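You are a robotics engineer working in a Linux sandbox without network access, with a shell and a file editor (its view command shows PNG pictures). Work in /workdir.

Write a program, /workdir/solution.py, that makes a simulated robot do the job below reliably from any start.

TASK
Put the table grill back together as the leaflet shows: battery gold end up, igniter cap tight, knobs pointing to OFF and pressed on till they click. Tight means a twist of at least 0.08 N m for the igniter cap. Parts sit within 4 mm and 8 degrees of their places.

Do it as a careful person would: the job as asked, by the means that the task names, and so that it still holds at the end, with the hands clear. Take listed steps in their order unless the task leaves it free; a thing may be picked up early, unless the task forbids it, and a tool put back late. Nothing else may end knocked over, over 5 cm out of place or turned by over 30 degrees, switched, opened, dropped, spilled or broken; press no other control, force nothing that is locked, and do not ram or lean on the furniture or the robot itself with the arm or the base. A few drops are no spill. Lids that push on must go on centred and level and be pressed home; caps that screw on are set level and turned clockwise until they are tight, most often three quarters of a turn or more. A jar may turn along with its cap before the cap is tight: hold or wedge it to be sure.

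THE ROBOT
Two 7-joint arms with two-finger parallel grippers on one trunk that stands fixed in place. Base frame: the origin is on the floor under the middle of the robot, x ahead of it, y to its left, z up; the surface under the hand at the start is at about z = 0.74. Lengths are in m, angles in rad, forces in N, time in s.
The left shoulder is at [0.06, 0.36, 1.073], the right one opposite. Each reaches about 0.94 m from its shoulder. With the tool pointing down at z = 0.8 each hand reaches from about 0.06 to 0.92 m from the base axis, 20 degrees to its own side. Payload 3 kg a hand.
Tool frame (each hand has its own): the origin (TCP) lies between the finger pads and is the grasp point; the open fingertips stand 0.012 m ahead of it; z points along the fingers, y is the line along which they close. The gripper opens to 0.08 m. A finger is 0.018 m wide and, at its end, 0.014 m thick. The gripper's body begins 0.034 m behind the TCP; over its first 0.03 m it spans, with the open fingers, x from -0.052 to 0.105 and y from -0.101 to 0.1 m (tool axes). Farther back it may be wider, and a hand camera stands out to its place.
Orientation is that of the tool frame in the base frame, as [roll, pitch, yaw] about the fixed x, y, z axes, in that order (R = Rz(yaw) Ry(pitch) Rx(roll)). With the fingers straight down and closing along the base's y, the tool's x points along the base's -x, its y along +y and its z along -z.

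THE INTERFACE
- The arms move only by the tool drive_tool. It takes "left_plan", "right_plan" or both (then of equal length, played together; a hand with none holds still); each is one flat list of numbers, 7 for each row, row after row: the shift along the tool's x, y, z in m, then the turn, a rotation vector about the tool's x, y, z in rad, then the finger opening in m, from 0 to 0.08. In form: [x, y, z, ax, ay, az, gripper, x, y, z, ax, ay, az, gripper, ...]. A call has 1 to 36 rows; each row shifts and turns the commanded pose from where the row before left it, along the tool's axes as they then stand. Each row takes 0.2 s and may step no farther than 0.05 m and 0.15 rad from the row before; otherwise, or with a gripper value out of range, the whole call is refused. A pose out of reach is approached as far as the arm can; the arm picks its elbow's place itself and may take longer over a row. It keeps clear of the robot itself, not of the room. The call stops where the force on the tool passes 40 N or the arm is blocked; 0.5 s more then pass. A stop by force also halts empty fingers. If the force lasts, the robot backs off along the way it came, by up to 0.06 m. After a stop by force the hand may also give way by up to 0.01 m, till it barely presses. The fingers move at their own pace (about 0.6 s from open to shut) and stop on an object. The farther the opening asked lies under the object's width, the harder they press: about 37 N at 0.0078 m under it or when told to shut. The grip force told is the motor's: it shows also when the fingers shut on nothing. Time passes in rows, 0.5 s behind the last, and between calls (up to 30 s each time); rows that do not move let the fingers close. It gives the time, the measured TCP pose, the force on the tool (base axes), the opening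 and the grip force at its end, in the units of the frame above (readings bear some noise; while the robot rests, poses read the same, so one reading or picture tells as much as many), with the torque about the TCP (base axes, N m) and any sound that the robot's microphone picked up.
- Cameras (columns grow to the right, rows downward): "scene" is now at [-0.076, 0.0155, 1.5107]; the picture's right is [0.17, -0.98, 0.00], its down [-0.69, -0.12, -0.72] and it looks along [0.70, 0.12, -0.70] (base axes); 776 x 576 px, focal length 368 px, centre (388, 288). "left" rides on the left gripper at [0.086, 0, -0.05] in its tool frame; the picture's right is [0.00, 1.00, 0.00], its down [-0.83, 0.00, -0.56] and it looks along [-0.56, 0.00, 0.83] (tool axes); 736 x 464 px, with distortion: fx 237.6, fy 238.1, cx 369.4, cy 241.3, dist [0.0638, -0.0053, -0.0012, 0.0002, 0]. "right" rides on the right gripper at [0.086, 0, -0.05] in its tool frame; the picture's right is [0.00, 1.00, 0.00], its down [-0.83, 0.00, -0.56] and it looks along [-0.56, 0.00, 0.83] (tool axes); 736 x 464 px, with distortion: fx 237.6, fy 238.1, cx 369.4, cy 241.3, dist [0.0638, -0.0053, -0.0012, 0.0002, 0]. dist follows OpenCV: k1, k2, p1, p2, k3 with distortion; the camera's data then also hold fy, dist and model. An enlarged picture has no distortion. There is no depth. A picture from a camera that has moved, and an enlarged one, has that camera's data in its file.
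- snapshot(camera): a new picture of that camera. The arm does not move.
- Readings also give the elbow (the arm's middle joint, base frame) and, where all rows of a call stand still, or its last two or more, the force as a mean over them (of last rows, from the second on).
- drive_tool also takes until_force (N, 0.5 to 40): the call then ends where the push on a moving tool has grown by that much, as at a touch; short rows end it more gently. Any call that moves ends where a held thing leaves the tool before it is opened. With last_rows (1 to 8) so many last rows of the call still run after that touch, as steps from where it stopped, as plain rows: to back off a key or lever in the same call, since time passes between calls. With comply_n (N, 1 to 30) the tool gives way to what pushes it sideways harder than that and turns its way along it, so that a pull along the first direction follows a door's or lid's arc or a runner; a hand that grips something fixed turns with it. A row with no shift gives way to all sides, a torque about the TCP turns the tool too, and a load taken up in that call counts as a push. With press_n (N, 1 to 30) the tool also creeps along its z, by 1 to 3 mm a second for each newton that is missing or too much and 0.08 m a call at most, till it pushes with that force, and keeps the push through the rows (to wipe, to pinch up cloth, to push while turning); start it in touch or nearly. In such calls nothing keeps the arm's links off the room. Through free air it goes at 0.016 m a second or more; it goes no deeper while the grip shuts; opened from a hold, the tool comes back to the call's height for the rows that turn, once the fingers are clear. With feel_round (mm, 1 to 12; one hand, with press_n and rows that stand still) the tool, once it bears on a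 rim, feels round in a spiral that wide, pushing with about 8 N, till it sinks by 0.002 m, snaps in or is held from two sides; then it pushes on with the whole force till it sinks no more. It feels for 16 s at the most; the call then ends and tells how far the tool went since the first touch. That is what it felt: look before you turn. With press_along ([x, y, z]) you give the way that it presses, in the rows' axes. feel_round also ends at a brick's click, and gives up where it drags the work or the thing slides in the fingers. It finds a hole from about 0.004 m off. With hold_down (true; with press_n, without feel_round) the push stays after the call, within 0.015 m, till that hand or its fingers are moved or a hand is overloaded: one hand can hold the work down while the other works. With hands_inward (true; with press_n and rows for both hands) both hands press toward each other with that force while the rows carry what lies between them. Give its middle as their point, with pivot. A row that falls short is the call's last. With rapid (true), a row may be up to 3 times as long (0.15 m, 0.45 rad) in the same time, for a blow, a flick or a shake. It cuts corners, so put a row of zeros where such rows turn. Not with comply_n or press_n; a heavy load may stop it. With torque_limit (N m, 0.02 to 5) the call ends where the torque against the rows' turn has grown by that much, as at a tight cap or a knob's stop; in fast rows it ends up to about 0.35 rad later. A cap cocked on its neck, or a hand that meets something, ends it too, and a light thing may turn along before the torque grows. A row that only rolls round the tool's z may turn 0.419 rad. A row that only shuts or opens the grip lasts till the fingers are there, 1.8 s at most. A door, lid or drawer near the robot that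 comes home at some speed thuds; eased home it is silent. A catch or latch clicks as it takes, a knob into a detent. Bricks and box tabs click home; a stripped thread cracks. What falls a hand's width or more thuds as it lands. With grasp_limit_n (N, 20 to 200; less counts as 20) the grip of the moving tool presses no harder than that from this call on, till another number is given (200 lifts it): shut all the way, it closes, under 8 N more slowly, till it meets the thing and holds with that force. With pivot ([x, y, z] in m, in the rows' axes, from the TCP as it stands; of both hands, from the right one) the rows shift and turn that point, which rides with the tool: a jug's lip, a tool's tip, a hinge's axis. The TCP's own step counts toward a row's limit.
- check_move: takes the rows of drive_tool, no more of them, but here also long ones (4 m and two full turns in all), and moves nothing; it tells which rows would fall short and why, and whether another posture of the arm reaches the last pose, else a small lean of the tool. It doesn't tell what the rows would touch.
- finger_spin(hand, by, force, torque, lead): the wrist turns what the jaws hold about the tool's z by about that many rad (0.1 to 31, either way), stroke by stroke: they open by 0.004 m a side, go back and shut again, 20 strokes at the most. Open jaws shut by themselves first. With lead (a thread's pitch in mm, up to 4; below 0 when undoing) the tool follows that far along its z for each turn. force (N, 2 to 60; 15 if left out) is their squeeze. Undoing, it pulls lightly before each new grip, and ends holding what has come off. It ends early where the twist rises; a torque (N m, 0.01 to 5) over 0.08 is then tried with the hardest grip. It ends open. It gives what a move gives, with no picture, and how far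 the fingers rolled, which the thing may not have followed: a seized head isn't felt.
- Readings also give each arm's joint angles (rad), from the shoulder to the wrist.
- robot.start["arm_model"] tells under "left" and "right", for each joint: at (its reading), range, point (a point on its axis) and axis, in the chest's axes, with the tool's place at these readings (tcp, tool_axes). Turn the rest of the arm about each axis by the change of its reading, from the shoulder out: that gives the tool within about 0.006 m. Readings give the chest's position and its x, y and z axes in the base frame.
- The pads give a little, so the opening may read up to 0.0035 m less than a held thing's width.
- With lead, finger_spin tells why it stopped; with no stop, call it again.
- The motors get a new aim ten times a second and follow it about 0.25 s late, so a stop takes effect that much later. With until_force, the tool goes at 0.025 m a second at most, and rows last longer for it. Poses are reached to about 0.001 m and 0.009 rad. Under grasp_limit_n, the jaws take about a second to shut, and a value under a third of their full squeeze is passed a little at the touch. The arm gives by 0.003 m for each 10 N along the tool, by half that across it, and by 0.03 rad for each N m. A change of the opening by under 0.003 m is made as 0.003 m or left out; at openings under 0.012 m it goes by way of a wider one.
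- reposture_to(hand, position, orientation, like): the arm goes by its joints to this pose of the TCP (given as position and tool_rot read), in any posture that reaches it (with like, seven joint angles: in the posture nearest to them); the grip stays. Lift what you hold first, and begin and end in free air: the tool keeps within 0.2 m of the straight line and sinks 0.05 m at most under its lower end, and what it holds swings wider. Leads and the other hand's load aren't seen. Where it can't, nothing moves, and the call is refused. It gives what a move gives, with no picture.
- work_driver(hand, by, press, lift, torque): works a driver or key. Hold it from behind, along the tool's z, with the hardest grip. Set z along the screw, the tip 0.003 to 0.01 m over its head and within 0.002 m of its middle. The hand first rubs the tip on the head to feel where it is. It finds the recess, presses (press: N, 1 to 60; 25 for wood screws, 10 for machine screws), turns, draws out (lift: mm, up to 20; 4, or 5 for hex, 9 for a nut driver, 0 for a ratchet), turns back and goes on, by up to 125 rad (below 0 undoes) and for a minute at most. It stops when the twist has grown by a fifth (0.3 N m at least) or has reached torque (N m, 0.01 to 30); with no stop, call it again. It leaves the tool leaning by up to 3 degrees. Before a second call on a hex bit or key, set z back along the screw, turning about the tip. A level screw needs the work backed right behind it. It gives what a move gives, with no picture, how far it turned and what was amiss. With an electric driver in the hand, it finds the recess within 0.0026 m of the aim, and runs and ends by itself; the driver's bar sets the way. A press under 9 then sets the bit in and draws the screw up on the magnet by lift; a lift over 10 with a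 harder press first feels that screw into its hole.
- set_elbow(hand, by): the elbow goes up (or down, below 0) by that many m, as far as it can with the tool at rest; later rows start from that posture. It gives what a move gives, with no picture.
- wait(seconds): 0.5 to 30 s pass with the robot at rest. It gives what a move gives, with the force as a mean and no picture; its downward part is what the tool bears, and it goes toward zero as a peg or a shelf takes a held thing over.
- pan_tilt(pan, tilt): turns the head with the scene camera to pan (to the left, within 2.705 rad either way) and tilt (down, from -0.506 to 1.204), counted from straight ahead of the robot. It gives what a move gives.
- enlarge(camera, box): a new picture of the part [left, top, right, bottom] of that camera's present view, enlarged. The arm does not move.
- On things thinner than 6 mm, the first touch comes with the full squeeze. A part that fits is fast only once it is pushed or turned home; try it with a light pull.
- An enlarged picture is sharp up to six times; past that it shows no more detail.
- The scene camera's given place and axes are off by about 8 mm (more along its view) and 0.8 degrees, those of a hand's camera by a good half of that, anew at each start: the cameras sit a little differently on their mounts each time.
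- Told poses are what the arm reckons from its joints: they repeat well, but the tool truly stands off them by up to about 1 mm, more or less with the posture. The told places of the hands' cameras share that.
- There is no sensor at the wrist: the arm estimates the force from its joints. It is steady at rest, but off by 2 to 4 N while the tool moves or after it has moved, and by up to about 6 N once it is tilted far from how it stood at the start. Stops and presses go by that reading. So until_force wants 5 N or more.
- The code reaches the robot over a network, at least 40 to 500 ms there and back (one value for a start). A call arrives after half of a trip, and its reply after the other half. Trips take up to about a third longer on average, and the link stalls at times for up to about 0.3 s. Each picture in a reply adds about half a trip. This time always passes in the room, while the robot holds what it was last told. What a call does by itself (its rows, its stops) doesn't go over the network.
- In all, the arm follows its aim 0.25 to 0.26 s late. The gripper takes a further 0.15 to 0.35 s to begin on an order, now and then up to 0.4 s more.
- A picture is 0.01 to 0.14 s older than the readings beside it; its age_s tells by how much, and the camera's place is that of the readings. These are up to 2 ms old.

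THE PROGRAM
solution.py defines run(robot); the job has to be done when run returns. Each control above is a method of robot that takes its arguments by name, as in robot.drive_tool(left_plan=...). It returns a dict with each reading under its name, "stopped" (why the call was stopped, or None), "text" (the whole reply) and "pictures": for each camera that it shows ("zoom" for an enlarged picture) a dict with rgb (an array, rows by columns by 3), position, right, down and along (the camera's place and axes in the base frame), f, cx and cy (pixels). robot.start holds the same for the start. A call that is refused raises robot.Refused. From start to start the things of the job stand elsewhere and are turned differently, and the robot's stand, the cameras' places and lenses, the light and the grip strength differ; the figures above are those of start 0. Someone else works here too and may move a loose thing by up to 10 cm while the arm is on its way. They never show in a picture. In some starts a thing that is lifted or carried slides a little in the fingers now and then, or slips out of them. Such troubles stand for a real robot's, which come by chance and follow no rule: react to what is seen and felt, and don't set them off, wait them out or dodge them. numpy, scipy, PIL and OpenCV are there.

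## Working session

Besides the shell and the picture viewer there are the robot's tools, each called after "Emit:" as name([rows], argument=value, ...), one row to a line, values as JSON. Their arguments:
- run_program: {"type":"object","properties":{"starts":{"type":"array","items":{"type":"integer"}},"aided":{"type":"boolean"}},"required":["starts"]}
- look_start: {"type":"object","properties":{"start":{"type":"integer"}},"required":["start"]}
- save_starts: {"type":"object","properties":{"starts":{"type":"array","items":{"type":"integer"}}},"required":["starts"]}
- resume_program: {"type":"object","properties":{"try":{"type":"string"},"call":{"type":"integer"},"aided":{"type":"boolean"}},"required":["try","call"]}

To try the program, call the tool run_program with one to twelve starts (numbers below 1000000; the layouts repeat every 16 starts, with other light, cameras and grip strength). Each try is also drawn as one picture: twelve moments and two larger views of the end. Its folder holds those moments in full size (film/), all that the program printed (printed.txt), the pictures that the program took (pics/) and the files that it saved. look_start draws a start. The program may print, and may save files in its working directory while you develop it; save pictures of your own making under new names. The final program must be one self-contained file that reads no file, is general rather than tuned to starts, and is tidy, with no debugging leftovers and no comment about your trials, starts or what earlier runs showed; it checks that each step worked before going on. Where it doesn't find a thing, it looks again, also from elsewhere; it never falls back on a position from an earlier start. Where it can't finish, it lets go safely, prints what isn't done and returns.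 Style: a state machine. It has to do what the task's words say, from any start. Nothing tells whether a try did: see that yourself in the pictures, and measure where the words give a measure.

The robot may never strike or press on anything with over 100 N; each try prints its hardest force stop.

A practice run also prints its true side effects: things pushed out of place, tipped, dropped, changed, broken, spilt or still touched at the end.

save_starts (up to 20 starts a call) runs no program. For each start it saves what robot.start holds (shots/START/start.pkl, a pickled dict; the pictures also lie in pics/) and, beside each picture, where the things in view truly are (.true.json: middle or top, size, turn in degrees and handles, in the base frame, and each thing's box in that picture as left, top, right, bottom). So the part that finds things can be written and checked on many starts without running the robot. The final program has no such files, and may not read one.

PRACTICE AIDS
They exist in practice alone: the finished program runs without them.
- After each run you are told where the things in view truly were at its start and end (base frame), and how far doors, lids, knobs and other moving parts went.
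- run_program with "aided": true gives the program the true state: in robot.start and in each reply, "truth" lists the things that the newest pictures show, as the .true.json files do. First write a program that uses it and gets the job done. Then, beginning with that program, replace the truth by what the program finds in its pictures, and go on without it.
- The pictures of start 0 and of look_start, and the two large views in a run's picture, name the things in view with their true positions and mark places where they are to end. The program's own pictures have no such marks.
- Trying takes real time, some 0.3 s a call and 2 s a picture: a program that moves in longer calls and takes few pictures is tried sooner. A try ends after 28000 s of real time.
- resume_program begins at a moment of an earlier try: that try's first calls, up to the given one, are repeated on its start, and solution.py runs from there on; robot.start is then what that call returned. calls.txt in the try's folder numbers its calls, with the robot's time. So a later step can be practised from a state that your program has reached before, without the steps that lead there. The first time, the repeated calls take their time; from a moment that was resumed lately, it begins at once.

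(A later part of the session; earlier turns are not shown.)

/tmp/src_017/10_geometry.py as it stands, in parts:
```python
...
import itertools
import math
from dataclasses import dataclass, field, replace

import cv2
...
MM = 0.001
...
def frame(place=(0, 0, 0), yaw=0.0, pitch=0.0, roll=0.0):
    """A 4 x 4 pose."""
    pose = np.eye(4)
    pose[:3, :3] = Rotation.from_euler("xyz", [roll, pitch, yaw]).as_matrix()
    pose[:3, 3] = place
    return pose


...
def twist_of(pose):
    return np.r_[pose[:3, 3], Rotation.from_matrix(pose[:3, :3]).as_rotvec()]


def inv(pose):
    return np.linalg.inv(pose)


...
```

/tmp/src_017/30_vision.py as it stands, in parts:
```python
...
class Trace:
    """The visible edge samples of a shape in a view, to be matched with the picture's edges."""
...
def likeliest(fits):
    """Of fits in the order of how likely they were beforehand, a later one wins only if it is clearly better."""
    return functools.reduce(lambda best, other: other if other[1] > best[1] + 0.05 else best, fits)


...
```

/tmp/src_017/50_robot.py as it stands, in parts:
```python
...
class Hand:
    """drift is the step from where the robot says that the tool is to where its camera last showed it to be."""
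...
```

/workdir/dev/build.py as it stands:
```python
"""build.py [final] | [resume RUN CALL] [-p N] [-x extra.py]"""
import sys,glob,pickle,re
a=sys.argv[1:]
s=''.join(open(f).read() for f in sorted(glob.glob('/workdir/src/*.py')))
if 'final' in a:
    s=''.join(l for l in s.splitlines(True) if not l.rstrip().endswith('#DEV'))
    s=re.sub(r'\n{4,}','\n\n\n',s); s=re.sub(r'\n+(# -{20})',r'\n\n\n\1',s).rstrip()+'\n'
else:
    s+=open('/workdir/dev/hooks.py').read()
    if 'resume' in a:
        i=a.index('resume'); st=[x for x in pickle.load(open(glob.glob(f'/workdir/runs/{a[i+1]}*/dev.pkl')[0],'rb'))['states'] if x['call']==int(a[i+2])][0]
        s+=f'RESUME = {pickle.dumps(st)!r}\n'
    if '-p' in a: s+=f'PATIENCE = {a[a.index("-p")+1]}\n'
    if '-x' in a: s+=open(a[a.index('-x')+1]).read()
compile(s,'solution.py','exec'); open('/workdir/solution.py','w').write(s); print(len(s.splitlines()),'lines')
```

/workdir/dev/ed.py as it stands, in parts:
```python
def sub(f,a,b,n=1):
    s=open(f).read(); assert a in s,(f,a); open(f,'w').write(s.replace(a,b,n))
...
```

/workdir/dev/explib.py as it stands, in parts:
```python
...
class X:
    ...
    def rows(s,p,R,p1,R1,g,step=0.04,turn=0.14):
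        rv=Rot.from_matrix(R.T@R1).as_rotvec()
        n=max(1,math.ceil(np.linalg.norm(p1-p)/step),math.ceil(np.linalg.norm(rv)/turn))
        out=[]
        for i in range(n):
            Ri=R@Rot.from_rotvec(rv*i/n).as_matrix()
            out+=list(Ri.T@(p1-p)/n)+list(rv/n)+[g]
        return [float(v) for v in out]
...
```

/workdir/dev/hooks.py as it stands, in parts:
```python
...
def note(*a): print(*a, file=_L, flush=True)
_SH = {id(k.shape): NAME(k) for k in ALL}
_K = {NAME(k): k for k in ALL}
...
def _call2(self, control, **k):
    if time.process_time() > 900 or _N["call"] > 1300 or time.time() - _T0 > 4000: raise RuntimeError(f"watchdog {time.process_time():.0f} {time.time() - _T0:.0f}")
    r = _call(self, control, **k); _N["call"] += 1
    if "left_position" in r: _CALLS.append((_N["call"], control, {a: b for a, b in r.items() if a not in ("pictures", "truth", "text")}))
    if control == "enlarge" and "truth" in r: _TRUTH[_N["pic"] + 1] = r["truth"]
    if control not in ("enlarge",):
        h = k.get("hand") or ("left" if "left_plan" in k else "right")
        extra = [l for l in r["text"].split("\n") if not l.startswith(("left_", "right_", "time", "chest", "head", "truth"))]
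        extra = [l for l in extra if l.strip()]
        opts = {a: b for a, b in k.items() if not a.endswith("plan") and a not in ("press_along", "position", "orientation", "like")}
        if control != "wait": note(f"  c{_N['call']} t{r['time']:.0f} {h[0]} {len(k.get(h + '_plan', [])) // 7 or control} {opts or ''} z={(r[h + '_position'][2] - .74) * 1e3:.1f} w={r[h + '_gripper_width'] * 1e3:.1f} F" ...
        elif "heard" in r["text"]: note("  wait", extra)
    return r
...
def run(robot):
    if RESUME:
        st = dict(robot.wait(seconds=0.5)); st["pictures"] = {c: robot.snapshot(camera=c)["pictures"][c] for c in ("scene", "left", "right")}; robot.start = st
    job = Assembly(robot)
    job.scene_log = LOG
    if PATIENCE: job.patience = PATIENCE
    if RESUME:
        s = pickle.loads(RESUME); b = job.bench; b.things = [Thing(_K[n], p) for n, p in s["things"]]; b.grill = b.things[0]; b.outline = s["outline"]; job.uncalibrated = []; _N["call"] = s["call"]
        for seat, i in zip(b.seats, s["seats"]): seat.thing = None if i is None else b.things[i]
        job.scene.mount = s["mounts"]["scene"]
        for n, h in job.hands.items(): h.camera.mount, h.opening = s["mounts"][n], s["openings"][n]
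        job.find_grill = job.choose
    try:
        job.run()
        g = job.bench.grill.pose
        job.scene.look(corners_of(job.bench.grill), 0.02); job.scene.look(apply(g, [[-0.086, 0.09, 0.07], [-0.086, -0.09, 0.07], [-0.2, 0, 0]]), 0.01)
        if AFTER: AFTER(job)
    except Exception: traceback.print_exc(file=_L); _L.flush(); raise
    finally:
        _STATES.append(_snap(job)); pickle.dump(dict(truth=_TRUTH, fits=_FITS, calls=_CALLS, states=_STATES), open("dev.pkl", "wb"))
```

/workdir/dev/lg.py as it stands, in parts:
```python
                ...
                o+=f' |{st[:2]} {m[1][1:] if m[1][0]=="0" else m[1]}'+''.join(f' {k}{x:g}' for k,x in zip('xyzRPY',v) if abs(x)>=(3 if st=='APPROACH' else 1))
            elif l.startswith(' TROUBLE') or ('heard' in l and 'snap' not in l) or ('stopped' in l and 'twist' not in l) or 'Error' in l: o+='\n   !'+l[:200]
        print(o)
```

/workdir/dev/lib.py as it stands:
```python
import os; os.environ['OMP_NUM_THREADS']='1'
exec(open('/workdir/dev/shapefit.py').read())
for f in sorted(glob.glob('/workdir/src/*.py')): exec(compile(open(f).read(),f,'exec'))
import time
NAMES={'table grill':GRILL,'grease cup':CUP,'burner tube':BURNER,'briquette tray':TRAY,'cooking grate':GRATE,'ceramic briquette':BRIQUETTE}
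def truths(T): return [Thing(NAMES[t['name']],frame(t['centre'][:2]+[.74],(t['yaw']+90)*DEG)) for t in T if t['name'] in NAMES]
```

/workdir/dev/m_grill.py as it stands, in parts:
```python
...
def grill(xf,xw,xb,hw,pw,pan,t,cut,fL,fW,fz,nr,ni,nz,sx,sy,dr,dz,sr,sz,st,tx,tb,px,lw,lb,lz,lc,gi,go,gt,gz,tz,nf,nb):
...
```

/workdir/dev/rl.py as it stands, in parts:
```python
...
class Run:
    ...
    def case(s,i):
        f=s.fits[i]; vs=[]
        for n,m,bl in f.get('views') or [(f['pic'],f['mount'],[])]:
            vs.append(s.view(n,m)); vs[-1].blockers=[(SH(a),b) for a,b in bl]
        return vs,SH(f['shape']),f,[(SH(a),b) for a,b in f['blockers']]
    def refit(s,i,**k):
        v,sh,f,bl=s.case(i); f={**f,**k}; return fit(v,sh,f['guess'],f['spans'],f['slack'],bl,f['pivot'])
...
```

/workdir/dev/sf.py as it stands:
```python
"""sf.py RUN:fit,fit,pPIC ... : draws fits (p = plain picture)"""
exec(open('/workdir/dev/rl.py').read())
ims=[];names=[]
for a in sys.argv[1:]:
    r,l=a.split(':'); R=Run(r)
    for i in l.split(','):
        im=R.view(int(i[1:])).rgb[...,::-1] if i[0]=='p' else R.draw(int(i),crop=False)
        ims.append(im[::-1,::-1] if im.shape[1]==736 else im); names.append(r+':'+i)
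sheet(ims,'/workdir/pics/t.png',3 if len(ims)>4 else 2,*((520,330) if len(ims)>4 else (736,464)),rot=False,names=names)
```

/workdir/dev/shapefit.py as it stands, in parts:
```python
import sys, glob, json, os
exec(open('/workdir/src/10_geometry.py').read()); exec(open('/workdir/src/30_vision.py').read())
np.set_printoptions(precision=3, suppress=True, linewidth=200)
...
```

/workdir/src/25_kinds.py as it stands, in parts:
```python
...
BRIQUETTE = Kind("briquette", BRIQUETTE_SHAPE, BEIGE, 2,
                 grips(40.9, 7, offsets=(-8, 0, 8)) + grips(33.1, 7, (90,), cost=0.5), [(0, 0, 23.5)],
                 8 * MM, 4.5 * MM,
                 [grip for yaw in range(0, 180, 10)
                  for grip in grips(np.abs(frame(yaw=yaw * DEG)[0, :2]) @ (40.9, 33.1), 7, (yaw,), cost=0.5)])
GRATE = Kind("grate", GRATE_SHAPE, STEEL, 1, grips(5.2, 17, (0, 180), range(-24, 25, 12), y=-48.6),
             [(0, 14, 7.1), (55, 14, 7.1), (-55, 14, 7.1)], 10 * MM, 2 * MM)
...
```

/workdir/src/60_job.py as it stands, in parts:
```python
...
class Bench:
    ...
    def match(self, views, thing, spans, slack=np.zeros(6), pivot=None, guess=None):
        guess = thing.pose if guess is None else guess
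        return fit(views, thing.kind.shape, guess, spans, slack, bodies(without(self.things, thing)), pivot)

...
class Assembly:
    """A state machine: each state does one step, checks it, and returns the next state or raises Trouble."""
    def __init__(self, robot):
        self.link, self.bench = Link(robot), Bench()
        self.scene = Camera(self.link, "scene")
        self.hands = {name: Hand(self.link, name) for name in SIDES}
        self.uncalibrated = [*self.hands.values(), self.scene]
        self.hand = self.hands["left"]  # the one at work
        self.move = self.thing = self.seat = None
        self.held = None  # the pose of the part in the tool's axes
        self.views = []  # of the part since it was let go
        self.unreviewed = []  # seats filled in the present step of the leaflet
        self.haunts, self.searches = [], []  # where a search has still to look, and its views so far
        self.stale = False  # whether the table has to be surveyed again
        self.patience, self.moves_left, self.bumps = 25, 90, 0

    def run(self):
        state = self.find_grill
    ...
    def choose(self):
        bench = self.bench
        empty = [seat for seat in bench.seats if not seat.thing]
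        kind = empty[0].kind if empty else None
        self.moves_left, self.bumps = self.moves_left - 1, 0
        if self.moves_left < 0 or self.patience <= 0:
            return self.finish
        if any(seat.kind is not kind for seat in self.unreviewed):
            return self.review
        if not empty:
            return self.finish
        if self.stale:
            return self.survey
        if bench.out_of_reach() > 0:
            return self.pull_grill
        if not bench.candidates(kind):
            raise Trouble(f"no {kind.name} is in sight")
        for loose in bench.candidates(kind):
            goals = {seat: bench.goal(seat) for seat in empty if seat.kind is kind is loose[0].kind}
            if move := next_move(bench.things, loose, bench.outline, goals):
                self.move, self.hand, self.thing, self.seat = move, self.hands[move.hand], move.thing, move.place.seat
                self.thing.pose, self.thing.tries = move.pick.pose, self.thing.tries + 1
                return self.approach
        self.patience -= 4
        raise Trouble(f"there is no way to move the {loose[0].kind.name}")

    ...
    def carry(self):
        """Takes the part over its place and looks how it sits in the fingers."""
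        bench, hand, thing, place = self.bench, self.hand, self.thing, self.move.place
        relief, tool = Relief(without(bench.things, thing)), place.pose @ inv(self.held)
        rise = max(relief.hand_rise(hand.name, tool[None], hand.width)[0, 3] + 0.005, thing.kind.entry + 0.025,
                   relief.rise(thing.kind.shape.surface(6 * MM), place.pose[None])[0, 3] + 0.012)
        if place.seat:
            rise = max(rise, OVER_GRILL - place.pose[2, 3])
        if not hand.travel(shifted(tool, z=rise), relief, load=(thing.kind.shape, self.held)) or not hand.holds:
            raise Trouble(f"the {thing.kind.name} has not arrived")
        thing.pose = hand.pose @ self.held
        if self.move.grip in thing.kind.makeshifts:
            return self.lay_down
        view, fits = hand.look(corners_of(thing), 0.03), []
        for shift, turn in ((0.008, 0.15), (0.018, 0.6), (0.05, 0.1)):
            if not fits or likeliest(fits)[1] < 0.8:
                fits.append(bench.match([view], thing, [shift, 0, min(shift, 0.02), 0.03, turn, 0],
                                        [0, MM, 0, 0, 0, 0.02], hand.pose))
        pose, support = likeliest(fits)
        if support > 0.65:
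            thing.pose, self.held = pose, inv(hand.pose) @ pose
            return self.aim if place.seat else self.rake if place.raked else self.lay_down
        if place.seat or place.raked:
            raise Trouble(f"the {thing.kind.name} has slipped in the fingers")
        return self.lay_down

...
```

```bash
cd /workdir; cat > /tmp/b.py <<'E'
exec(open('/workdir/dev/rl.py').read())
import re,collections
R=Run('018_start50'); F=R.fits[82]
for dx in (-.04,-.03,-.02,.02,.03,.04):
    g=F['pivot']@frame([dx,0,0])@inv(F['pivot'])@F['guess']
    g2=F['guess']@frame([dx,0,0])
    p,s=R.refit(82,spans=[.012,0,.008,.03,.15,0],guess=g2); print(dx,round(s,2),twist_of(inv(F['pivot'])@p@inv(F['guess'])@F['pivot']).round(3))
S=collections.defaultdict(list)
for d in sorted(glob.glob('runs/01[348]_*')):
    L=open(d+'/log.txt').read()
    for m in re.finditer(r'\nCARRY after(.*?)\n[A-Z]',L,re.S):
        f=re.findall(r'fit\d+ pic\d+ (.*?) s=(\S+) mm \[(.*?)\] deg \[(.*?)\]',m[1])
        if f: S[f[0][0]].append(max(float(x[1]) for x in f)); 
        if f:
            b=max(f,key=lambda x:float(x[1])); v=np.abs(np.array((b[2]+' '+b[3]).split(),float))
            if v.max()>4: print(d[5:],b)
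for k,v in S.items(): print(k,len(v),sorted(v)[:10],np.median(v))
E
python3 /tmp/b.py; python3 dev/lg.py 018_start50 | cut -c1-260 | head -24
```

```text
-0.04 0.82 [ 0.03   0.001 -0.004 -0.003  0.009  0.011]
-0.03 0.87 [ 0.03   0.001 -0.004 -0.002  0.007  0.011]
-0.02 0.52 [ 0.02  -0.    -0.002 -0.003  0.004  0.002]
0.02 0.59 [-0.011 -0.     0.001  0.007 -0.043  0.003]
0.03 0.55 [-0.03  -0.     0.002 -0.004 -0.002  0.006]
0.04 0.54 [-0.04  -0.     0.003  0.001 -0.004  0.005]
013_start12 ('grease cup', '0.96', '-7.6 -0.1  5.1', ' 0.2 -0.6  0.3')
013_start3 ('grease cup', '0.90', '-8.6 -0.3  6.4', ' 0.5 -1.4 -0.6')
013_start3 ('grease cup', '0.95', ' 2.6  0.1 -0.6', '-0.3  4.2  0.2')
013_start3 ('grease cup', '0.98', '-1.5 -0.4  6.5', ' 0.1  8.6 -0.2')
013_start9 ('briquette', '0.93', '-0.6 -0.  -0.7', '-0.2  4.6 -0.1')
014_start19 ('grease cup', '0.94', '-5.  -0.4  1.5', ' 0.5 -0.9  0.2')
014_start21 ('briquette', '0.79', '-2.   0.2  1.1', '-0.1  4.6 -0.6')
014_start24 ('briquette', '0.57', ' 5.2 -0.4 -3.2', '-0.1 -3.6  0.3')
014_start24 ('briquette', '0.91', '0.7 0.4 1.8', '-0.2 -4.4  0.1')
014_start24 ('grate', '0.88', '-0.3  0.3  1. ', ' 0.4 -5.7 -0. ')
014_start26 ('briquette', '0.93', ' 0.2 -0.1  0.9', '-0.1  4.3 -0.1')
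014_start26 ('grate', '0.80', ' 0.8 -0.1  0.6', '0.2 6.9 0.1')
014_start28 ('grate', '0.79', ' 0.1 -0.1  0.2', '-0.3 -5.  -0.2')
014_start29 ('briquette', '0.92', '-0.9 -0.2 -0.8', ' 0.1  5.2 -0. ')
014_start30 ('grate', '0.79', ' 2.1 -0.3  0.1', ' 0.6 -7.6  0.5')
018_start41 ('grate', '0.82', ' 0.4 -0.2  0.2', '0.2 4.2 0. ')
018_start42 ('grease cup', '0.74', '-4.9  0.1  4.9', '-0.  -0.3  0. ')
018_start43 ('tray', '0.88', '1.3 0.1 6.1', '-0.1  0.4 -0.2')
018_start47 ('briquette', '0.89', '-0.7  0.6  0.2', '0.1 4.1 0. ')
018_start50 ('grease cup', '1.00', ' 3.9 -0.  -3.1', ' 0.1 17.4 -0. ')
018_start50 ('grease cup', '0.96', ' 4.1 -0.   7.2', '-0.2  1.6  0.1')
018_start50 ('grease cup', '0.97', '-1.9 -0.2  0.6', '0.1 4.5 0.1')
018_start50 ('grease cup', '0.98', ' 5.3 -0.1 -0.8', ' 0.  -0.9  0.4')
018_start50 ('burner', '0.60', '-10.6  -0.1   1.2', ' 0.4 -2.1  0.1')
018_start50 ('burner', '0.18', '9.3 0.1 8.1', '-0.1 10.6 -0. ')
018_start51 ('grease cup', '0.96', '-1.3  0.1  1.8', ' 0.   4.8 -0. ')
018_start51 ('briquette', '0.94', ' 1.3 -0.   3.5', '-0.3  4.1  0.1')
grease cup 82 [0.0, 0.0, 0.0, 0.0, 0.0, 0.52, 0.54, 0.74, 0.76, 0.78] 0.94
burner 67 [0.18, 0.6, 0.81, 0.81, 0.82, 0.82, 0.84, 0.84, 0.85, 0.85] 0.91
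tray 61 [0.8, 0.81, 0.82, 0.82, 0.82, 0.83, 0.84, 0.84, 0.84, 0.84] 0.89
briquette 335 [0.57, 0.71, 0.76, 0.76, 0.77, 0.77, 0.79, 0.79, 0.79, 0.79] 0.9
grate 84 [0.63, 0.64, 0.65, 0.67, 0.68, 0.69, 0.69, 0.69, 0.69, 0.69] 0.775
battery 27 [0.88, 0.9, 0.91, 0.93, 0.93, 0.95, 0.95, 0.95, 0.97, 0.97] 0.97
igniter cap 128 [0.92, 0.93, 0.94, 0.95, 0.95, 0.95, 0.95, 0.95, 0.95, 0.95] 0.97
knob 45 [0.85, 0.89, 0.89, 0.9, 0.9, 0.92, 0.92, 0.92, 0.93, 0.94] 0.95
== /workdir/runs/018_start50
 |SU .86
38 grease cup r w36 l15 r0 x-31  up8 cpu 0 |AP .89 |CA 0 |CA 0
   ! TROUBLE the grease cup has slipped in the fingers |CA .90 |CH .89 y1.1 |SU .86
66 grease cup r w36 l15 r0 x-21  up5 cpu 0 |AP .87 |CA 0 |CA 1.00 x3.9 z-3.1 P17.4 |AI .84 x3.1 y-1 z-1
   ! TROUBLE the grease cup cannot be put in as it is held now |CA .96 x4.1 z7.2 P1.6 |CH .84 x7.9 y7.4 z1.1 |SU .87
97 grease cup r w36 l15 r0 x-31  up8 cpu 0 |AP .89 |CA 0 |CA 0
   ! TROUBLE the grease cup has slipped in the fingers |CA .90 x-1.2 |CH .88 |SU .85
125 grease cup r w36 l15 r0 x-21  up5 cpu 0 |AP .88 |CA 0 |CA .89 |AI .84 x3.1 |CH .87 x-2.4 |CH .69 |CH .84 x5.2 y-1.4 z2.7 P-1.4 |CH .96 x2.7 z2.8 R-2 P-2.9 |CH .79 y1.2 |CH .55 x3.4 |CH .78 x3.9 z3 R-1.2 P-1.8 |CH .83 x3.6 z2.9 P-3.6 |CH .84 y-1.7 |CH .66 x
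150 grease cup l w36 l10 r0 x-21  up0 cpu 0 |AP .86 x3.4 |CA .89 x-2 z1.3 |AI .87 x3.3 |CA .97 x-1.9 P4.5 |AI .94 |CA 0 |CA 0
   ! TROUBLE the grease cup has slipped in the fingers |CA .98 x5.3 |CH .90 |SU .86
192 grease cup l w36 l10 r0 x-21  up0 cpu 0 |AP .91 |CA .94 |AI .95 x2.6 y-1.9 |CH .91 |CH .90
210 burner l w18 l5 r-8 x-28  up8 cpu 3 |AP .96 |CA .52 |CA .60 x-10.6 z1.2 P-2.1 |AI .83
   ! c224 t516 l 14 uf z=85.0 w=17.4 F [1.3 -1.6 -0.3] e1.17 j3=0.2 stopped in row 4 (left hand): the force on the tool changed by as much as was asked; the commanded pose now lies on the row's line, as f |CA .16 x7.6 z6.1 P5.9 |CA .18 x9.3 z8.1 P10.6
   ! TROUBLE the burner has slipped in the fingers
   ! c229 t526 l 18 z=134.7 w=0 F [1.1 -1.6 -1.5] e1.30 j3=0.2 stopped in row 10 (left hand): the held thing left the tool; the commanded pose is now the measured one | stopped in row 10 (left hand): the 
   ! TROUBLE the burner has not arrived |SE .88 x-4.9 |SE .81 x-3.8 |SU .84 y4.1 Y1.4
241 burner l w18 l5 r-8 x-28  up8 cpu 2 |AP .95 |CA .94 |AI .81 x1.7 y-1.6 z-1 |CH .86 |CH .65 |CH .65 |CH .74 x5.5 y-1.9 z-6.4 R-3.4 P-1.7 Y-1.1 |CH .84 x-2.3 |CH .76 |CH .76 |CH .76
262 grate l w5 l10 r0 x-13  up0 RELAY cpu 2 |AP .91 |CA .74 |CH .88
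278 burner l w19 l20 r0 x-68  up0 RELAY cpu 2 |AP .75 x3.6 y3.8 Y3.5
   ! TROUBLE there is no way to move a burner |SU .85
290 burner l w19 l20 r0 x-68  up0 RELAY cpu 2 |AP .74
   ! TROUBLE there is no way to move a burner |SU .86
302 burner l w19 l15 r0 x-67  up0 RELAY cpu 2 |AP .72 Y3.2
```

```bash
cd /workdir; cat > /tmp/e.py <<'E'
exec(open('/workdir/dev/ed.py').read())
J='src/60_job.py'; P='src/40_planner.py'; K='src/25_kinds.py'
sub(J,'''        for shift, turn in ((0.008, 0.15), (0.018, 0.6), (0.05, 0.1)):
            if not fits or likeliest(fits)[1] < 0.8:
                fits.append(bench.match([view], thing, [shift, 0, min(shift, 0.02), 0.03, turn, 0],
                                        [0, MM, 0, 0, 0, 0.02], hand.pose))
        pose, support = likeliest(fits)
        if support > 0.65:
''','''        for slid, shift, turn in ((0, 0.008, 0.15), (0, 0.018, 0.6), (-0.03, 0.015, 0.1), (0.03, 0.015, 0.1)):
            if not fits or likeliest(fits)[1] < 0.8:
                fits.append(bench.match([view], thing, [shift, 0, shift, 0.03, turn, 0], [0, MM, 0, 0, 0, 0.02],
                                        hand.pose, thing.pose @ frame([slid, 0, 0])))
        pose, support = likeliest(fits)
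        if support > (0.6 if thing.kind is GRATE else 0.68):
''')
sub(J,'''        self.patience, self.moves_left, self.bumps = 25, 90, 0
''','''        self.patience, self.moves_left, self.bumps = 25, 90, 0
        self.deadline = time.process_time() + 1800
''')
sub(J,"if self.moves_left < 0 or self.patience <= 0:","if self.moves_left < 0 or self.patience <= 0 or time.process_time() > self.deadline:")
sub('src/10_geometry.py','import math\n','import math\nimport time\n')
E
python3 /tmp/e.py
cat > dev/x_chaos.py <<'E'

import random
P_DROP = {"grease cup": .4, "burner": .45, "tray": .4, "briquette": .15, "grate": .35, "battery": .6, "igniter cap": .6, "knob": .45}
_grasp = Assembly.grasp; _C = dict(row=None, rnd=None, seen=[])
def _g(self):
    _C["rnd"] = rnd = _C["rnd"] or random.Random(int(self.bench.grill.pose[0, 3] * 1e7)); k = self.thing.kind
    _C["row"] = None
    if not k.then and _C["seen"].count(k.name) < 1 + (k is BRIQUETTE) and rnd.random() < P_DROP[k.name]:
        _C["row"] = rnd.choice([2, 3, 4, 4, 5, 6, 7, 9, 12]); _C["seen"].append(k.name); note("  CHAOS planned", k.name, _C["row"])
    return _grasp(self)
_g.__name__ = "grasp"; Assembly.grasp = _g
_drive = Hand.drive
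def _d(self, rows, **o):
    if _C["row"] is None or not self.holds or o: return _drive(self, rows, **o)
    n = _C["row"]
    if n > len(rows): _C["row"] -= len(rows); return _drive(self, rows, **o)
    _C["row"] = None; w = max(self.width + 0.008, 0.013)
    _drive(self, rows[:n - 1] + [r[:6] + [w] for r in rows[n - 1:n + 1]]); note("  CHAOS dropped"); _drive(self, [[0] * 6 + [w]] * 2); _drive(self, [[0] * 7]); return False
Hand.drive = _d
PATIENCE = 32
E
sed -i 's/time.process_time() > 900 or _N\["call"\] > 1300 or time.time() - _T0 > 4000/time.process_time() > 1200 or _N["call"] > 1500 or time.time() - _T0 > 6000/' dev/hooks.py
sed -i "s/elif l.startswith(' TROUBLE') or/elif l.startswith((' TROUBLE',' CHAOS p')) or/" dev/lg.py
python3 dev/build.py; grep -n "CARRY after call 4[0-9]" -A6 runs/018_start50/log.txt | cut -c1-150 | grep fit
```

```text
2137 lines
67-   fit18 pic19 grease cup s=0.00 mm [0. 0. 0.] deg [0. 0. 0.]
68-   fit19 pic19 grease cup s=0.00 mm [0. 0. 0.] deg [0. 0. 0.]
74-   fit20 pic20 grease cup s=0.90 mm [-0.3 -0.4 -0.2] deg [ 0.3  0.6 -0.2]
```

Emit:
run_program(starts=[42,44,46,48,50])

```text
start 42: the program crashed; ended at 13 s after 5 calls; force stops 0; side effects: none; picture: runs/019_start42/film.png
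truly, at the start (base frame, m): table grill middle [0.74, 0.19, 0.788], turned -89.0 degrees; grease cup middle [0.821, -0.154, 0.751], turned -98.0 degrees; burner tube middle [0.58, 0.506, 0.75], turned -89.0 degrees; briquette tray middle [0.791, 0.555, 0.746], turned -86.0 degrees; cooking grate middle [0.625, 0.388, 0.757], turned -83.0 degrees; ceramic briquette middle [0.587, 0.011, 0.752], turned -107.0 degrees; ceramic briquette middle [0.662, -0.007, 0.752], turned -55.0 degrees; ceramic briquette middle [0.753, 0.01, 0.752], turned -103.0 degrees; ceramic briquette middle [0.866, 0.025, 0.752], turned -77.0 degrees; burner tube middle [0.577, 0.578, 0.75], turned -76.0 degrees; briquette tray middle [0.668, 0.689, 0.746], turned -104.0 degrees; cooking grate middle [0.838, 0.435, 0.757], turned -71.0 degrees; ceramic briquette middle [0.603, -0.073, 0.752], turned -95.0 degrees; ceramic briquette middle [0.66, -0.079, 0.752], turned -90.0 degrees; ceramic briquette middle [0.751, -0.077, 0.752], turned -76.0 degrees; ceramic briquette middle [0.817, -0.065, 0.752], turned -74.0 degrees
truly, at the end (base frame, m): table grill middle [0.74, 0.19, 0.788], turned -89.0 degrees; grease cup middle [0.821, -0.154, 0.751], turned -98.0 degrees; burner tube middle [0.58, 0.506, 0.75], turned -89.0 degrees; briquette tray middle [0.791, 0.555, 0.746], turned -86.0 degrees; cooking grate middle [0.625, 0.388, 0.757], turned -83.0 degrees; ceramic briquette middle [0.587, 0.011, 0.752], turned -107.0 degrees; ceramic briquette middle [0.662, -0.007, 0.752], turned -55.0 degrees; ceramic briquette middle [0.753, 0.01, 0.752], turned -103.0 degrees; ceramic briquette middle [0.866, 0.025, 0.752], turned -77.0 degrees; burner tube middle [0.577, 0.578, 0.75], turned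 -76.0 degrees; briquette tray middle [0.668, 0.689, 0.746], turned -104.0 degrees; cooking grate middle [0.838, 0.435, 0.757], turned -71.0 degrees; ceramic briquette middle [0.603, -0.073, 0.752], turned -95.0 degrees; ceramic briquette middle [0.66, -0.079, 0.752], turned -90.0 degrees; ceramic briquette middle [0.751, -0.077, 0.752], turned -76.0 degrees; ceramic briquette middle [0.817, -0.065, 0.752], turned -74.0 degrees
Traceback (most recent call last):
  File "solution.py", line 2131, in run
    job.run()
    ~~~~~~~^^
  File "solution.py", line 1622, in run
    state = state()
  File "solution.py", line 2107, in g
    try: return f(self)
                ~^^^^^^
  File "solution.py", line 1633, in find_grill
    found = spot(self.chart_table(), [GRILL], [], (0.02, 0.015, 0.02))
                 ~~~~~~~~~~~~~~~~^^
  File "solution.py", line 2013, in chart_table
    if (outline := table_outline(view)) is None:
                   ~~~~~~~~~~~~~^^^^^^
  File "solution.py", line 731, in table_outline
    support = fit([view], TABLE_SHAPE, pose, [0.02, 0.02, 0.02, 0, 0, 0.02], [0, 0, 0, 0.02, 0.02, 0])[1]
              ~~~^^^^^^^^^^^^^^^^^^^^^^^^^^^^^^^^^^^^^^^^^^^^^^^^^^^^^^^^^^^^^^^^^^^^^^^^^^^^^^^^^^^^^
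  File "solution.py", line 2064, in fit
    note(f"   fit{len(_FITS)} pic{'+'.join(str(v.number) for v in views)} {_sn(shape)} s={s:.2f} mm", t[:3] * 1e3, "deg", t[3:] / DEG)
                                                                           ~~~^^^^^^^
  File "solution.py", line 2057, in _sn
    def _sn(shape): return _SH.get(id(shape)) or round(2e3 * abs(shape.solids[1].corners[:, 1]).min())
                                                                 ~~~~~~~~~~~~^^^
IndexError: list index out of range

start 44: the program crashed; ended at 13 s after 5 calls; force stops 0; side effects: none; picture: runs/019_start44/film.png
truly, at the start (base frame, m): table grill middle [0.759, 0.132, 0.788], turned -102.0 degrees; grease cup middle [0.886, -0.22, 0.751], turned -87.0 degrees; burner tube middle [0.673, 0.441, 0.75], turned -88.0 degrees; briquette tray middle [0.848, 0.481, 0.746], turned -92.0 degrees; cooking grate middle [0.636, 0.343, 0.757], turned -88.0 degrees; ceramic briquette middle [0.632, -0.069, 0.752], turned -96.0 degrees; ceramic briquette middle [0.691, -0.055, 0.752], turned -82.0 degrees; ceramic briquette middle [0.761, -0.054, 0.752], turned -73.0 degrees; ceramic briquette middle [0.825, -0.059, 0.752], turned -71.0 degrees; burner tube middle [0.633, 0.484, 0.75], turned -82.0 degrees; briquette tray middle [0.767, 0.612, 0.746], turned -79.0 degrees; cooking grate middle [0.823, 0.359, 0.757], turned -80.0 degrees; ceramic briquette middle [0.622, -0.138, 0.752], turned -86.0 degrees; ceramic briquette middle [0.702, -0.133, 0.752], turned -51.0 degrees; ceramic briquette middle [0.76, -0.113, 0.752], turned -88.0 degrees; ceramic briquette middle [0.904, -0.085, 0.752], turned -115.0 degrees
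truly, at the end (base frame, m): table grill middle [0.759, 0.132, 0.788], turned -102.0 degrees; grease cup middle [0.886, -0.22, 0.751], turned -87.0 degrees; burner tube middle [0.673, 0.441, 0.75], turned -88.0 degrees; briquette tray middle [0.848, 0.481, 0.746], turned -92.0 degrees; cooking grate middle [0.636, 0.343, 0.757], turned -88.0 degrees; ceramic briquette middle [0.632, -0.069, 0.752], turned -96.0 degrees; ceramic briquette middle [0.691, -0.055, 0.752], turned -82.0 degrees; ceramic briquette middle [0.761, -0.054, 0.752], turned -73.0 degrees; ceramic briquette middle [0.825, -0.059, 0.752], turned -71.0 degrees; burner tube middle [0.633, 0.484, 0.75], turned -82.0 degrees; briquette tray middle [0.767, 0.612, 0.746], turned -79.0 degrees; cooking grate middle [0.823, 0.359, 0.757], turned -80.0 degrees; ceramic briquette middle [0.622, -0.138, 0.752], turned -86.0 degrees; ceramic briquette middle [0.702, -0.133, 0.752], turned -51.0 degrees; ceramic briquette middle [0.76, -0.113, 0.752], turned -88.0 degrees; ceramic briquette middle [0.904, -0.085, 0.752], turned -115.0 degrees
Traceback (most recent call last):
  File "solution.py", line 2131, in run
    job.run()
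    ~~~~~~~^^
  File "solution.py", line 1622, in run
    state = state()
  File "solution.py", line 2107, in g
    try: return f(self)
                ~^^^^^^
  File "solution.py", line 1633, in find_grill
    found = spot(self.chart_table(), [GRILL], [], (0.02, 0.015, 0.02))
                 ~~~~~~~~~~~~~~~~^^
  File "solution.py", line 2013, in chart_table
    if (outline := table_outline(view)) is None:
                   ~~~~~~~~~~~~~^^^^^^
  File "solution.py", line 731, in table_outline
    support = fit([view], TABLE_SHAPE, pose, [0.02, 0.02, 0.02, 0, 0, 0.02], [0, 0, 0, 0.02, 0.02, 0])[1]
              ~~~^^^^^^^^^^^^^^^^^^^^^^^^^^^^^^^^^^^^^^^^^^^^^^^^^^^^^^^^^^^^^^^^^^^^^^^^^^^^^^^^^^^^^
  File "solution.py", line 2064, in fit
    note(f"   fit{len(_FITS)} pic{'+'.join(str(v.number) for v in views)} {_sn(shape)} s={s:.2f} mm", t[:3] * 1e3, "deg", t[3:] / DEG)
                                                                           ~~~^^^^^^^
  File "solution.py", line 2057, in _sn
    def _sn(shape): return _SH.get(id(shape)) or round(2e3 * abs(shape.solids[1].corners[:, 1]).min())
                                                                 ~~~~~~~~~~~~^^^
IndexError: list index out of range

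start 46: the program crashed; ended at 13 s after 5 calls; force stops 0; side effects: none; picture: runs/019_start46/film.png
truly, at the start (base frame, m): table grill middle [0.726, 0.216, 0.788], turned -84.0 degrees; grease cup middle [0.821, -0.128, 0.751], turned -89.0 degrees; burner tube middle [0.63, 0.493, 0.75], turned -81.0 degrees; briquette tray middle [0.809, 0.565, 0.746], turned -89.0 degrees; cooking grate middle [0.613, 0.397, 0.757], turned -82.0 degrees; ceramic briquette middle [0.628, 0.044, 0.752], turned -124.0 degrees; ceramic briquette middle [0.698, 0.021, 0.752], turned -68.0 degrees; ceramic briquette middle [0.762, 0.065, 0.752], turned -79.0 degrees; ceramic briquette middle [0.888, 0.07, 0.752], turned -96.0 degrees; burner tube middle [0.599, 0.543, 0.75], turned -87.0 degrees; briquette tray middle [0.734, 0.68, 0.746], turned -90.0 degrees; cooking grate middle [0.853, 0.442, 0.757], turned -68.0 degrees; ceramic briquette middle [0.626, -0.075, 0.752], turned -85.0 degrees; ceramic briquette middle [0.69, -0.041, 0.752], turned -85.0 degrees; ceramic briquette middle [0.835, 0.043, 0.752], turned -85.0 degrees; ceramic briquette middle [0.865, -0.049, 0.752], turned -60.0 degrees
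truly, at the end (base frame, m): table grill middle [0.726, 0.216, 0.788], turned -84.0 degrees; grease cup middle [0.821, -0.128, 0.751], turned -89.0 degrees; burner tube middle [0.63, 0.493, 0.75], turned -81.0 degrees; briquette tray middle [0.809, 0.565, 0.746], turned -89.0 degrees; cooking grate middle [0.613, 0.397, 0.757], turned -82.0 degrees; ceramic briquette middle [0.628, 0.044, 0.752], turned -124.0 degrees; ceramic briquette middle [0.698, 0.021, 0.752], turned -68.0 degrees; ceramic briquette middle [0.762, 0.065, 0.752], turned -79.0 degrees; ceramic briquette middle [0.888, 0.07, 0.752], turned -96.0 degrees; burner tube middle [0.599, 0.543, 0.75], turned -87.0 degrees; briquette tray middle [0.734, 0.68, 0.746], turned -90.0 degrees; cooking grate middle [0.853, 0.442, 0.757], turned -68.0 degrees; ceramic briquette middle [0.626, -0.075, 0.752], turned -85.0 degrees; ceramic briquette middle [0.69, -0.041, 0.752], turned -85.0 degrees; ceramic briquette middle [0.835, 0.043, 0.752], turned -85.0 degrees; ceramic briquette middle [0.865, -0.049, 0.752], turned -60.0 degrees
Traceback (most recent call last):
  File "solution.py", line 2131, in run
    job.run()
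    ~~~~~~~^^
  File "solution.py", line 1622, in run
    state = state()
  File "solution.py", line 2107, in g
    try: return f(self)
                ~^^^^^^
  File "solution.py", line 1633, in find_grill
    found = spot(self.chart_table(), [GRILL], [], (0.02, 0.015, 0.02))
                 ~~~~~~~~~~~~~~~~^^
  File "solution.py", line 2013, in chart_table
    if (outline := table_outline(view)) is None:
                   ~~~~~~~~~~~~~^^^^^^
  File "solution.py", line 731, in table_outline
    support = fit([view], TABLE_SHAPE, pose, [0.02, 0.02, 0.02, 0, 0, 0.02], [0, 0, 0, 0.02, 0.02, 0])[1]
              ~~~^^^^^^^^^^^^^^^^^^^^^^^^^^^^^^^^^^^^^^^^^^^^^^^^^^^^^^^^^^^^^^^^^^^^^^^^^^^^^^^^^^^^^
  File "solution.py", line 2064, in fit
    note(f"   fit{len(_FITS)} pic{'+'.join(str(v.number) for v in views)} {_sn(shape)} s={s:.2f} mm", t[:3] * 1e3, "deg", t[3:] / DEG)
                                                                           ~~~^^^^^^^
  File "solution.py", line 2057, in _sn
    def _sn(shape): return _SH.get(id(shape)) or round(2e3 * abs(shape.solids[1].corners[:, 1]).min())
                                                                 ~~~~~~~~~~~~^^^
IndexError: list index out of range

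start 48: the program crashed; ended at 13 s after 5 calls; force stops 0; side effects: none; picture: runs/019_start48/film.png
truly, at the start (base frame, m): table grill middle [0.749, 0.182, 0.788], turned -85.0 degrees; grease cup middle [0.914, -0.156, 0.751], turned -71.0 degrees; burner tube middle [0.611, 0.482, 0.75], turned -87.0 degrees; briquette tray middle [0.814, 0.496, 0.746], turned -74.0 degrees; cooking grate middle [0.627, 0.375, 0.757], turned -95.0 degrees; ceramic briquette middle [0.601, -0.051, 0.752], turned -91.0 degrees; ceramic briquette middle [0.576, 0.077, 0.752], turned -79.0 degrees; ceramic briquette middle [0.738, 0.001, 0.752], turned -84.0 degrees; ceramic briquette middle [0.812, -0.026, 0.752], turned -52.0 degrees; burner tube middle [0.627, 0.536, 0.75], turned -86.0 degrees; briquette tray middle [0.73, 0.622, 0.746], turned -64.0 degrees; cooking grate middle [0.857, 0.379, 0.757], turned -85.0 degrees; ceramic briquette middle [0.671, -0.016, 0.752], turned -91.0 degrees; ceramic briquette middle [0.682, -0.113, 0.752], turned -83.0 degrees; ceramic briquette middle [0.751, -0.09, 0.752], turned -76.0 degrees; ceramic briquette middle [0.809, -0.123, 0.752], turned -91.0 degrees
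truly, at the end (base frame, m): table grill middle [0.749, 0.182, 0.788], turned -85.0 degrees; grease cup middle [0.914, -0.156, 0.751], turned -71.0 degrees; burner tube middle [0.611, 0.482, 0.75], turned -87.0 degrees; briquette tray middle [0.814, 0.496, 0.746], turned -74.0 degrees; cooking grate middle [0.627, 0.375, 0.757], turned -95.0 degrees; ceramic briquette middle [0.601, -0.051, 0.752], turned -91.0 degrees; ceramic briquette middle [0.576, 0.077, 0.752], turned -79.0 degrees; ceramic briquette middle [0.738, 0.001, 0.752], turned -84.0 degrees; ceramic briquette middle [0.812, -0.026, 0.752], turned -52.0 degrees; burner tube middle [0.627, 0.536, 0.75], turned -86.0 degrees; briquette tray middle [0.73, 0.622, 0.746], turned -64.0 degrees; cooking grate middle [0.857, 0.379, 0.757], turned -85.0 degrees; ceramic briquette middle [0.671, -0.016, 0.752], turned -91.0 degrees; ceramic briquette middle [0.682, -0.113, 0.752], turned -83.0 degrees; ceramic briquette middle [0.751, -0.09, 0.752], turned -76.0 degrees; ceramic briquette middle [0.809, -0.123, 0.752], turned -91.0 degrees
Traceback (most recent call last):
  File "solution.py", line 2131, in run
    job.run()
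    ~~~~~~~^^
  File "solution.py", line 1622, in run
    state = state()
  File "solution.py", line 2107, in g
    try: return f(self)
                ~^^^^^^
  File "solution.py", line 1633, in find_grill
    found = spot(self.chart_table(), [GRILL], [], (0.02, 0.015, 0.02))
                 ~~~~~~~~~~~~~~~~^^
  File "solution.py", line 2013, in chart_table
    if (outline := table_outline(view)) is None:
                   ~~~~~~~~~~~~~^^^^^^
  File "solution.py", line 731, in table_outline
    support = fit([view], TABLE_SHAPE, pose, [0.02, 0.02, 0.02, 0, 0, 0.02], [0, 0, 0, 0.02, 0.02, 0])[1]
              ~~~^^^^^^^^^^^^^^^^^^^^^^^^^^^^^^^^^^^^^^^^^^^^^^^^^^^^^^^^^^^^^^^^^^^^^^^^^^^^^^^^^^^^^
  File "solution.py", line 2064, in fit
    note(f"   fit{len(_FITS)} pic{'+'.join(str(v.number) for v in views)} {_sn(shape)} s={s:.2f} mm", t[:3] * 1e3, "deg", t[3:] / DEG)
                                                                           ~~~^^^^^^^
  File "solution.py", line 2057, in _sn
    def _sn(shape): return _SH.get(id(shape)) or round(2e3 * abs(shape.solids[1].corners[:, 1]).min())
                                                                 ~~~~~~~~~~~~^^^
IndexError: list index out of range

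start 50: the program crashed; ended at 10 s after 4 calls; force stops 0; side effects: none; picture: runs/019_start50/film.png
truly, at the start (base frame, m): table grill middle [0.766, 0.048, 0.788], turned -109.0 degrees; grease cup middle [0.854, -0.342, 0.751], turned -87.0 degrees; burner tube middle [0.738, 0.383, 0.75], turned -101.0 degrees; briquette tray middle [0.922, 0.371, 0.746], turned -93.0 degrees; cooking grate middle [0.707, 0.293, 0.757], turned -95.0 degrees; ceramic briquette middle [0.598, -0.117, 0.752], turned -95.0 degrees; ceramic briquette middle [0.699, -0.134, 0.752], turned -101.0 degrees; ceramic briquette middle [0.778, -0.151, 0.752], turned -91.0 degrees; ceramic briquette middle [0.829, -0.161, 0.752], turned -98.0 degrees; burner tube middle [0.739, 0.444, 0.75], turned -92.0 degrees; briquette tray middle [0.814, 0.537, 0.746], turned -66.0 degrees; cooking grate middle [0.93, 0.252, 0.757], turned -92.0 degrees; ceramic briquette middle [0.624, -0.192, 0.752], turned -76.0 degrees; ceramic briquette middle [0.692, -0.223, 0.752], turned -98.0 degrees; ceramic briquette middle [0.762, -0.207, 0.752], turned -94.0 degrees; ceramic briquette middle [0.862, -0.242, 0.752], turned -60.0 degrees
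truly, at the end (base frame, m): table grill middle [0.766, 0.048, 0.788], turned -109.0 degrees; grease cup middle [0.854, -0.342, 0.751], turned -87.0 degrees; burner tube middle [0.738, 0.383, 0.75], turned -101.0 degrees; briquette tray middle [0.922, 0.371, 0.746], turned -93.0 degrees; cooking grate middle [0.707, 0.293, 0.757], turned -95.0 degrees; ceramic briquette middle [0.598, -0.117, 0.752], turned -95.0 degrees; ceramic briquette middle [0.699, -0.134, 0.752], turned -101.0 degrees; ceramic briquette middle [0.778, -0.151, 0.752], turned -91.0 degrees; ceramic briquette middle [0.829, -0.161, 0.752], turned -98.0 degrees; burner tube middle [0.739, 0.444, 0.75], turned -92.0 degrees; briquette tray middle [0.814, 0.537, 0.746], turned -66.0 degrees; cooking grate middle [0.93, 0.252, 0.757], turned -92.0 degrees; ceramic briquette middle [0.624, -0.192, 0.752], turned -76.0 degrees; ceramic briquette middle [0.692, -0.223, 0.752], turned -98.0 degrees; ceramic briquette middle [0.762, -0.207, 0.752], turned -94.0 degrees; ceramic briquette middle [0.862, -0.242, 0.752], turned -60.0 degrees
Traceback (most recent call last):
  File "solution.py", line 2131, in run
    job.run()
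    ~~~~~~~^^
  File "solution.py", line 1622, in run
    state = state()
  File "solution.py", line 2107, in g
    try: return f(self)
                ~^^^^^^
  File "solution.py", line 1633, in find_grill
    found = spot(self.chart_table(), [GRILL], [], (0.02, 0.015, 0.02))
                 ~~~~~~~~~~~~~~~~^^
  File "solution.py", line 2013, in chart_table
    if (outline := table_outline(view)) is None:
                   ~~~~~~~~~~~~~^^^^^^
  File "solution.py", line 731, in table_outline
    support = fit([view], TABLE_SHAPE, pose, [0.02, 0.02, 0.02, 0, 0, 0.02], [0, 0, 0, 0.02, 0.02, 0])[1]
              ~~~^^^^^^^^^^^^^^^^^^^^^^^^^^^^^^^^^^^^^^^^^^^^^^^^^^^^^^^^^^^^^^^^^^^^^^^^^^^^^^^^^^^^^
  File "solution.py", line 2064, in fit
    note(f"   fit{len(_FITS)} pic{'+'.join(str(v.number) for v in views)} {_sn(shape)} s={s:.2f} mm", t[:3] * 1e3, "deg", t[3:] / DEG)
                                                                           ~~~^^^^^^^
  File "solution.py", line 2057, in _sn
    def _sn(shape): return _SH.get(id(shape)) or round(2e3 * abs(shape.solids[1].corners[:, 1]).min())
                                                                 ~~~~~~~~~~~~^^^
IndexError: list index out of range
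```

```bash
cd /workdir; sed -i 's/^_SH = {id(k.shape): NAME(k) for k in ALL}/_SH = {id(k.shape): NAME(k) for k in ALL} | {id(TABLE_SHAPE): "table"}/; s/    except Exception: traceback.print_exc(file=_L); _L.flush(); raise/    except Exception as e: traceback.print_exc(file=_L); _L.flush(); raise SystemExit(f"crash: {e!r}")/' dev/hooks.py; python3 dev/build.py
cat > /tmp/b.py <<'E'
exec(open('/workdir/dev/rl.py').read())
R=Run('018_start50'); v,sh,f,bl=R.case(18)
print(f['guess'][:3,3]*1e3, len(Trace(v[0],sh,f['guess'],bl).index), len(Trace(v[0],sh,f['guess'],[]).index))
E
python3 /tmp/b.py;  python3 dev/sf.py 018_start50:p19,p20
```

```text
2137 lines
[803.808  37.479 798.494] 0 120
```

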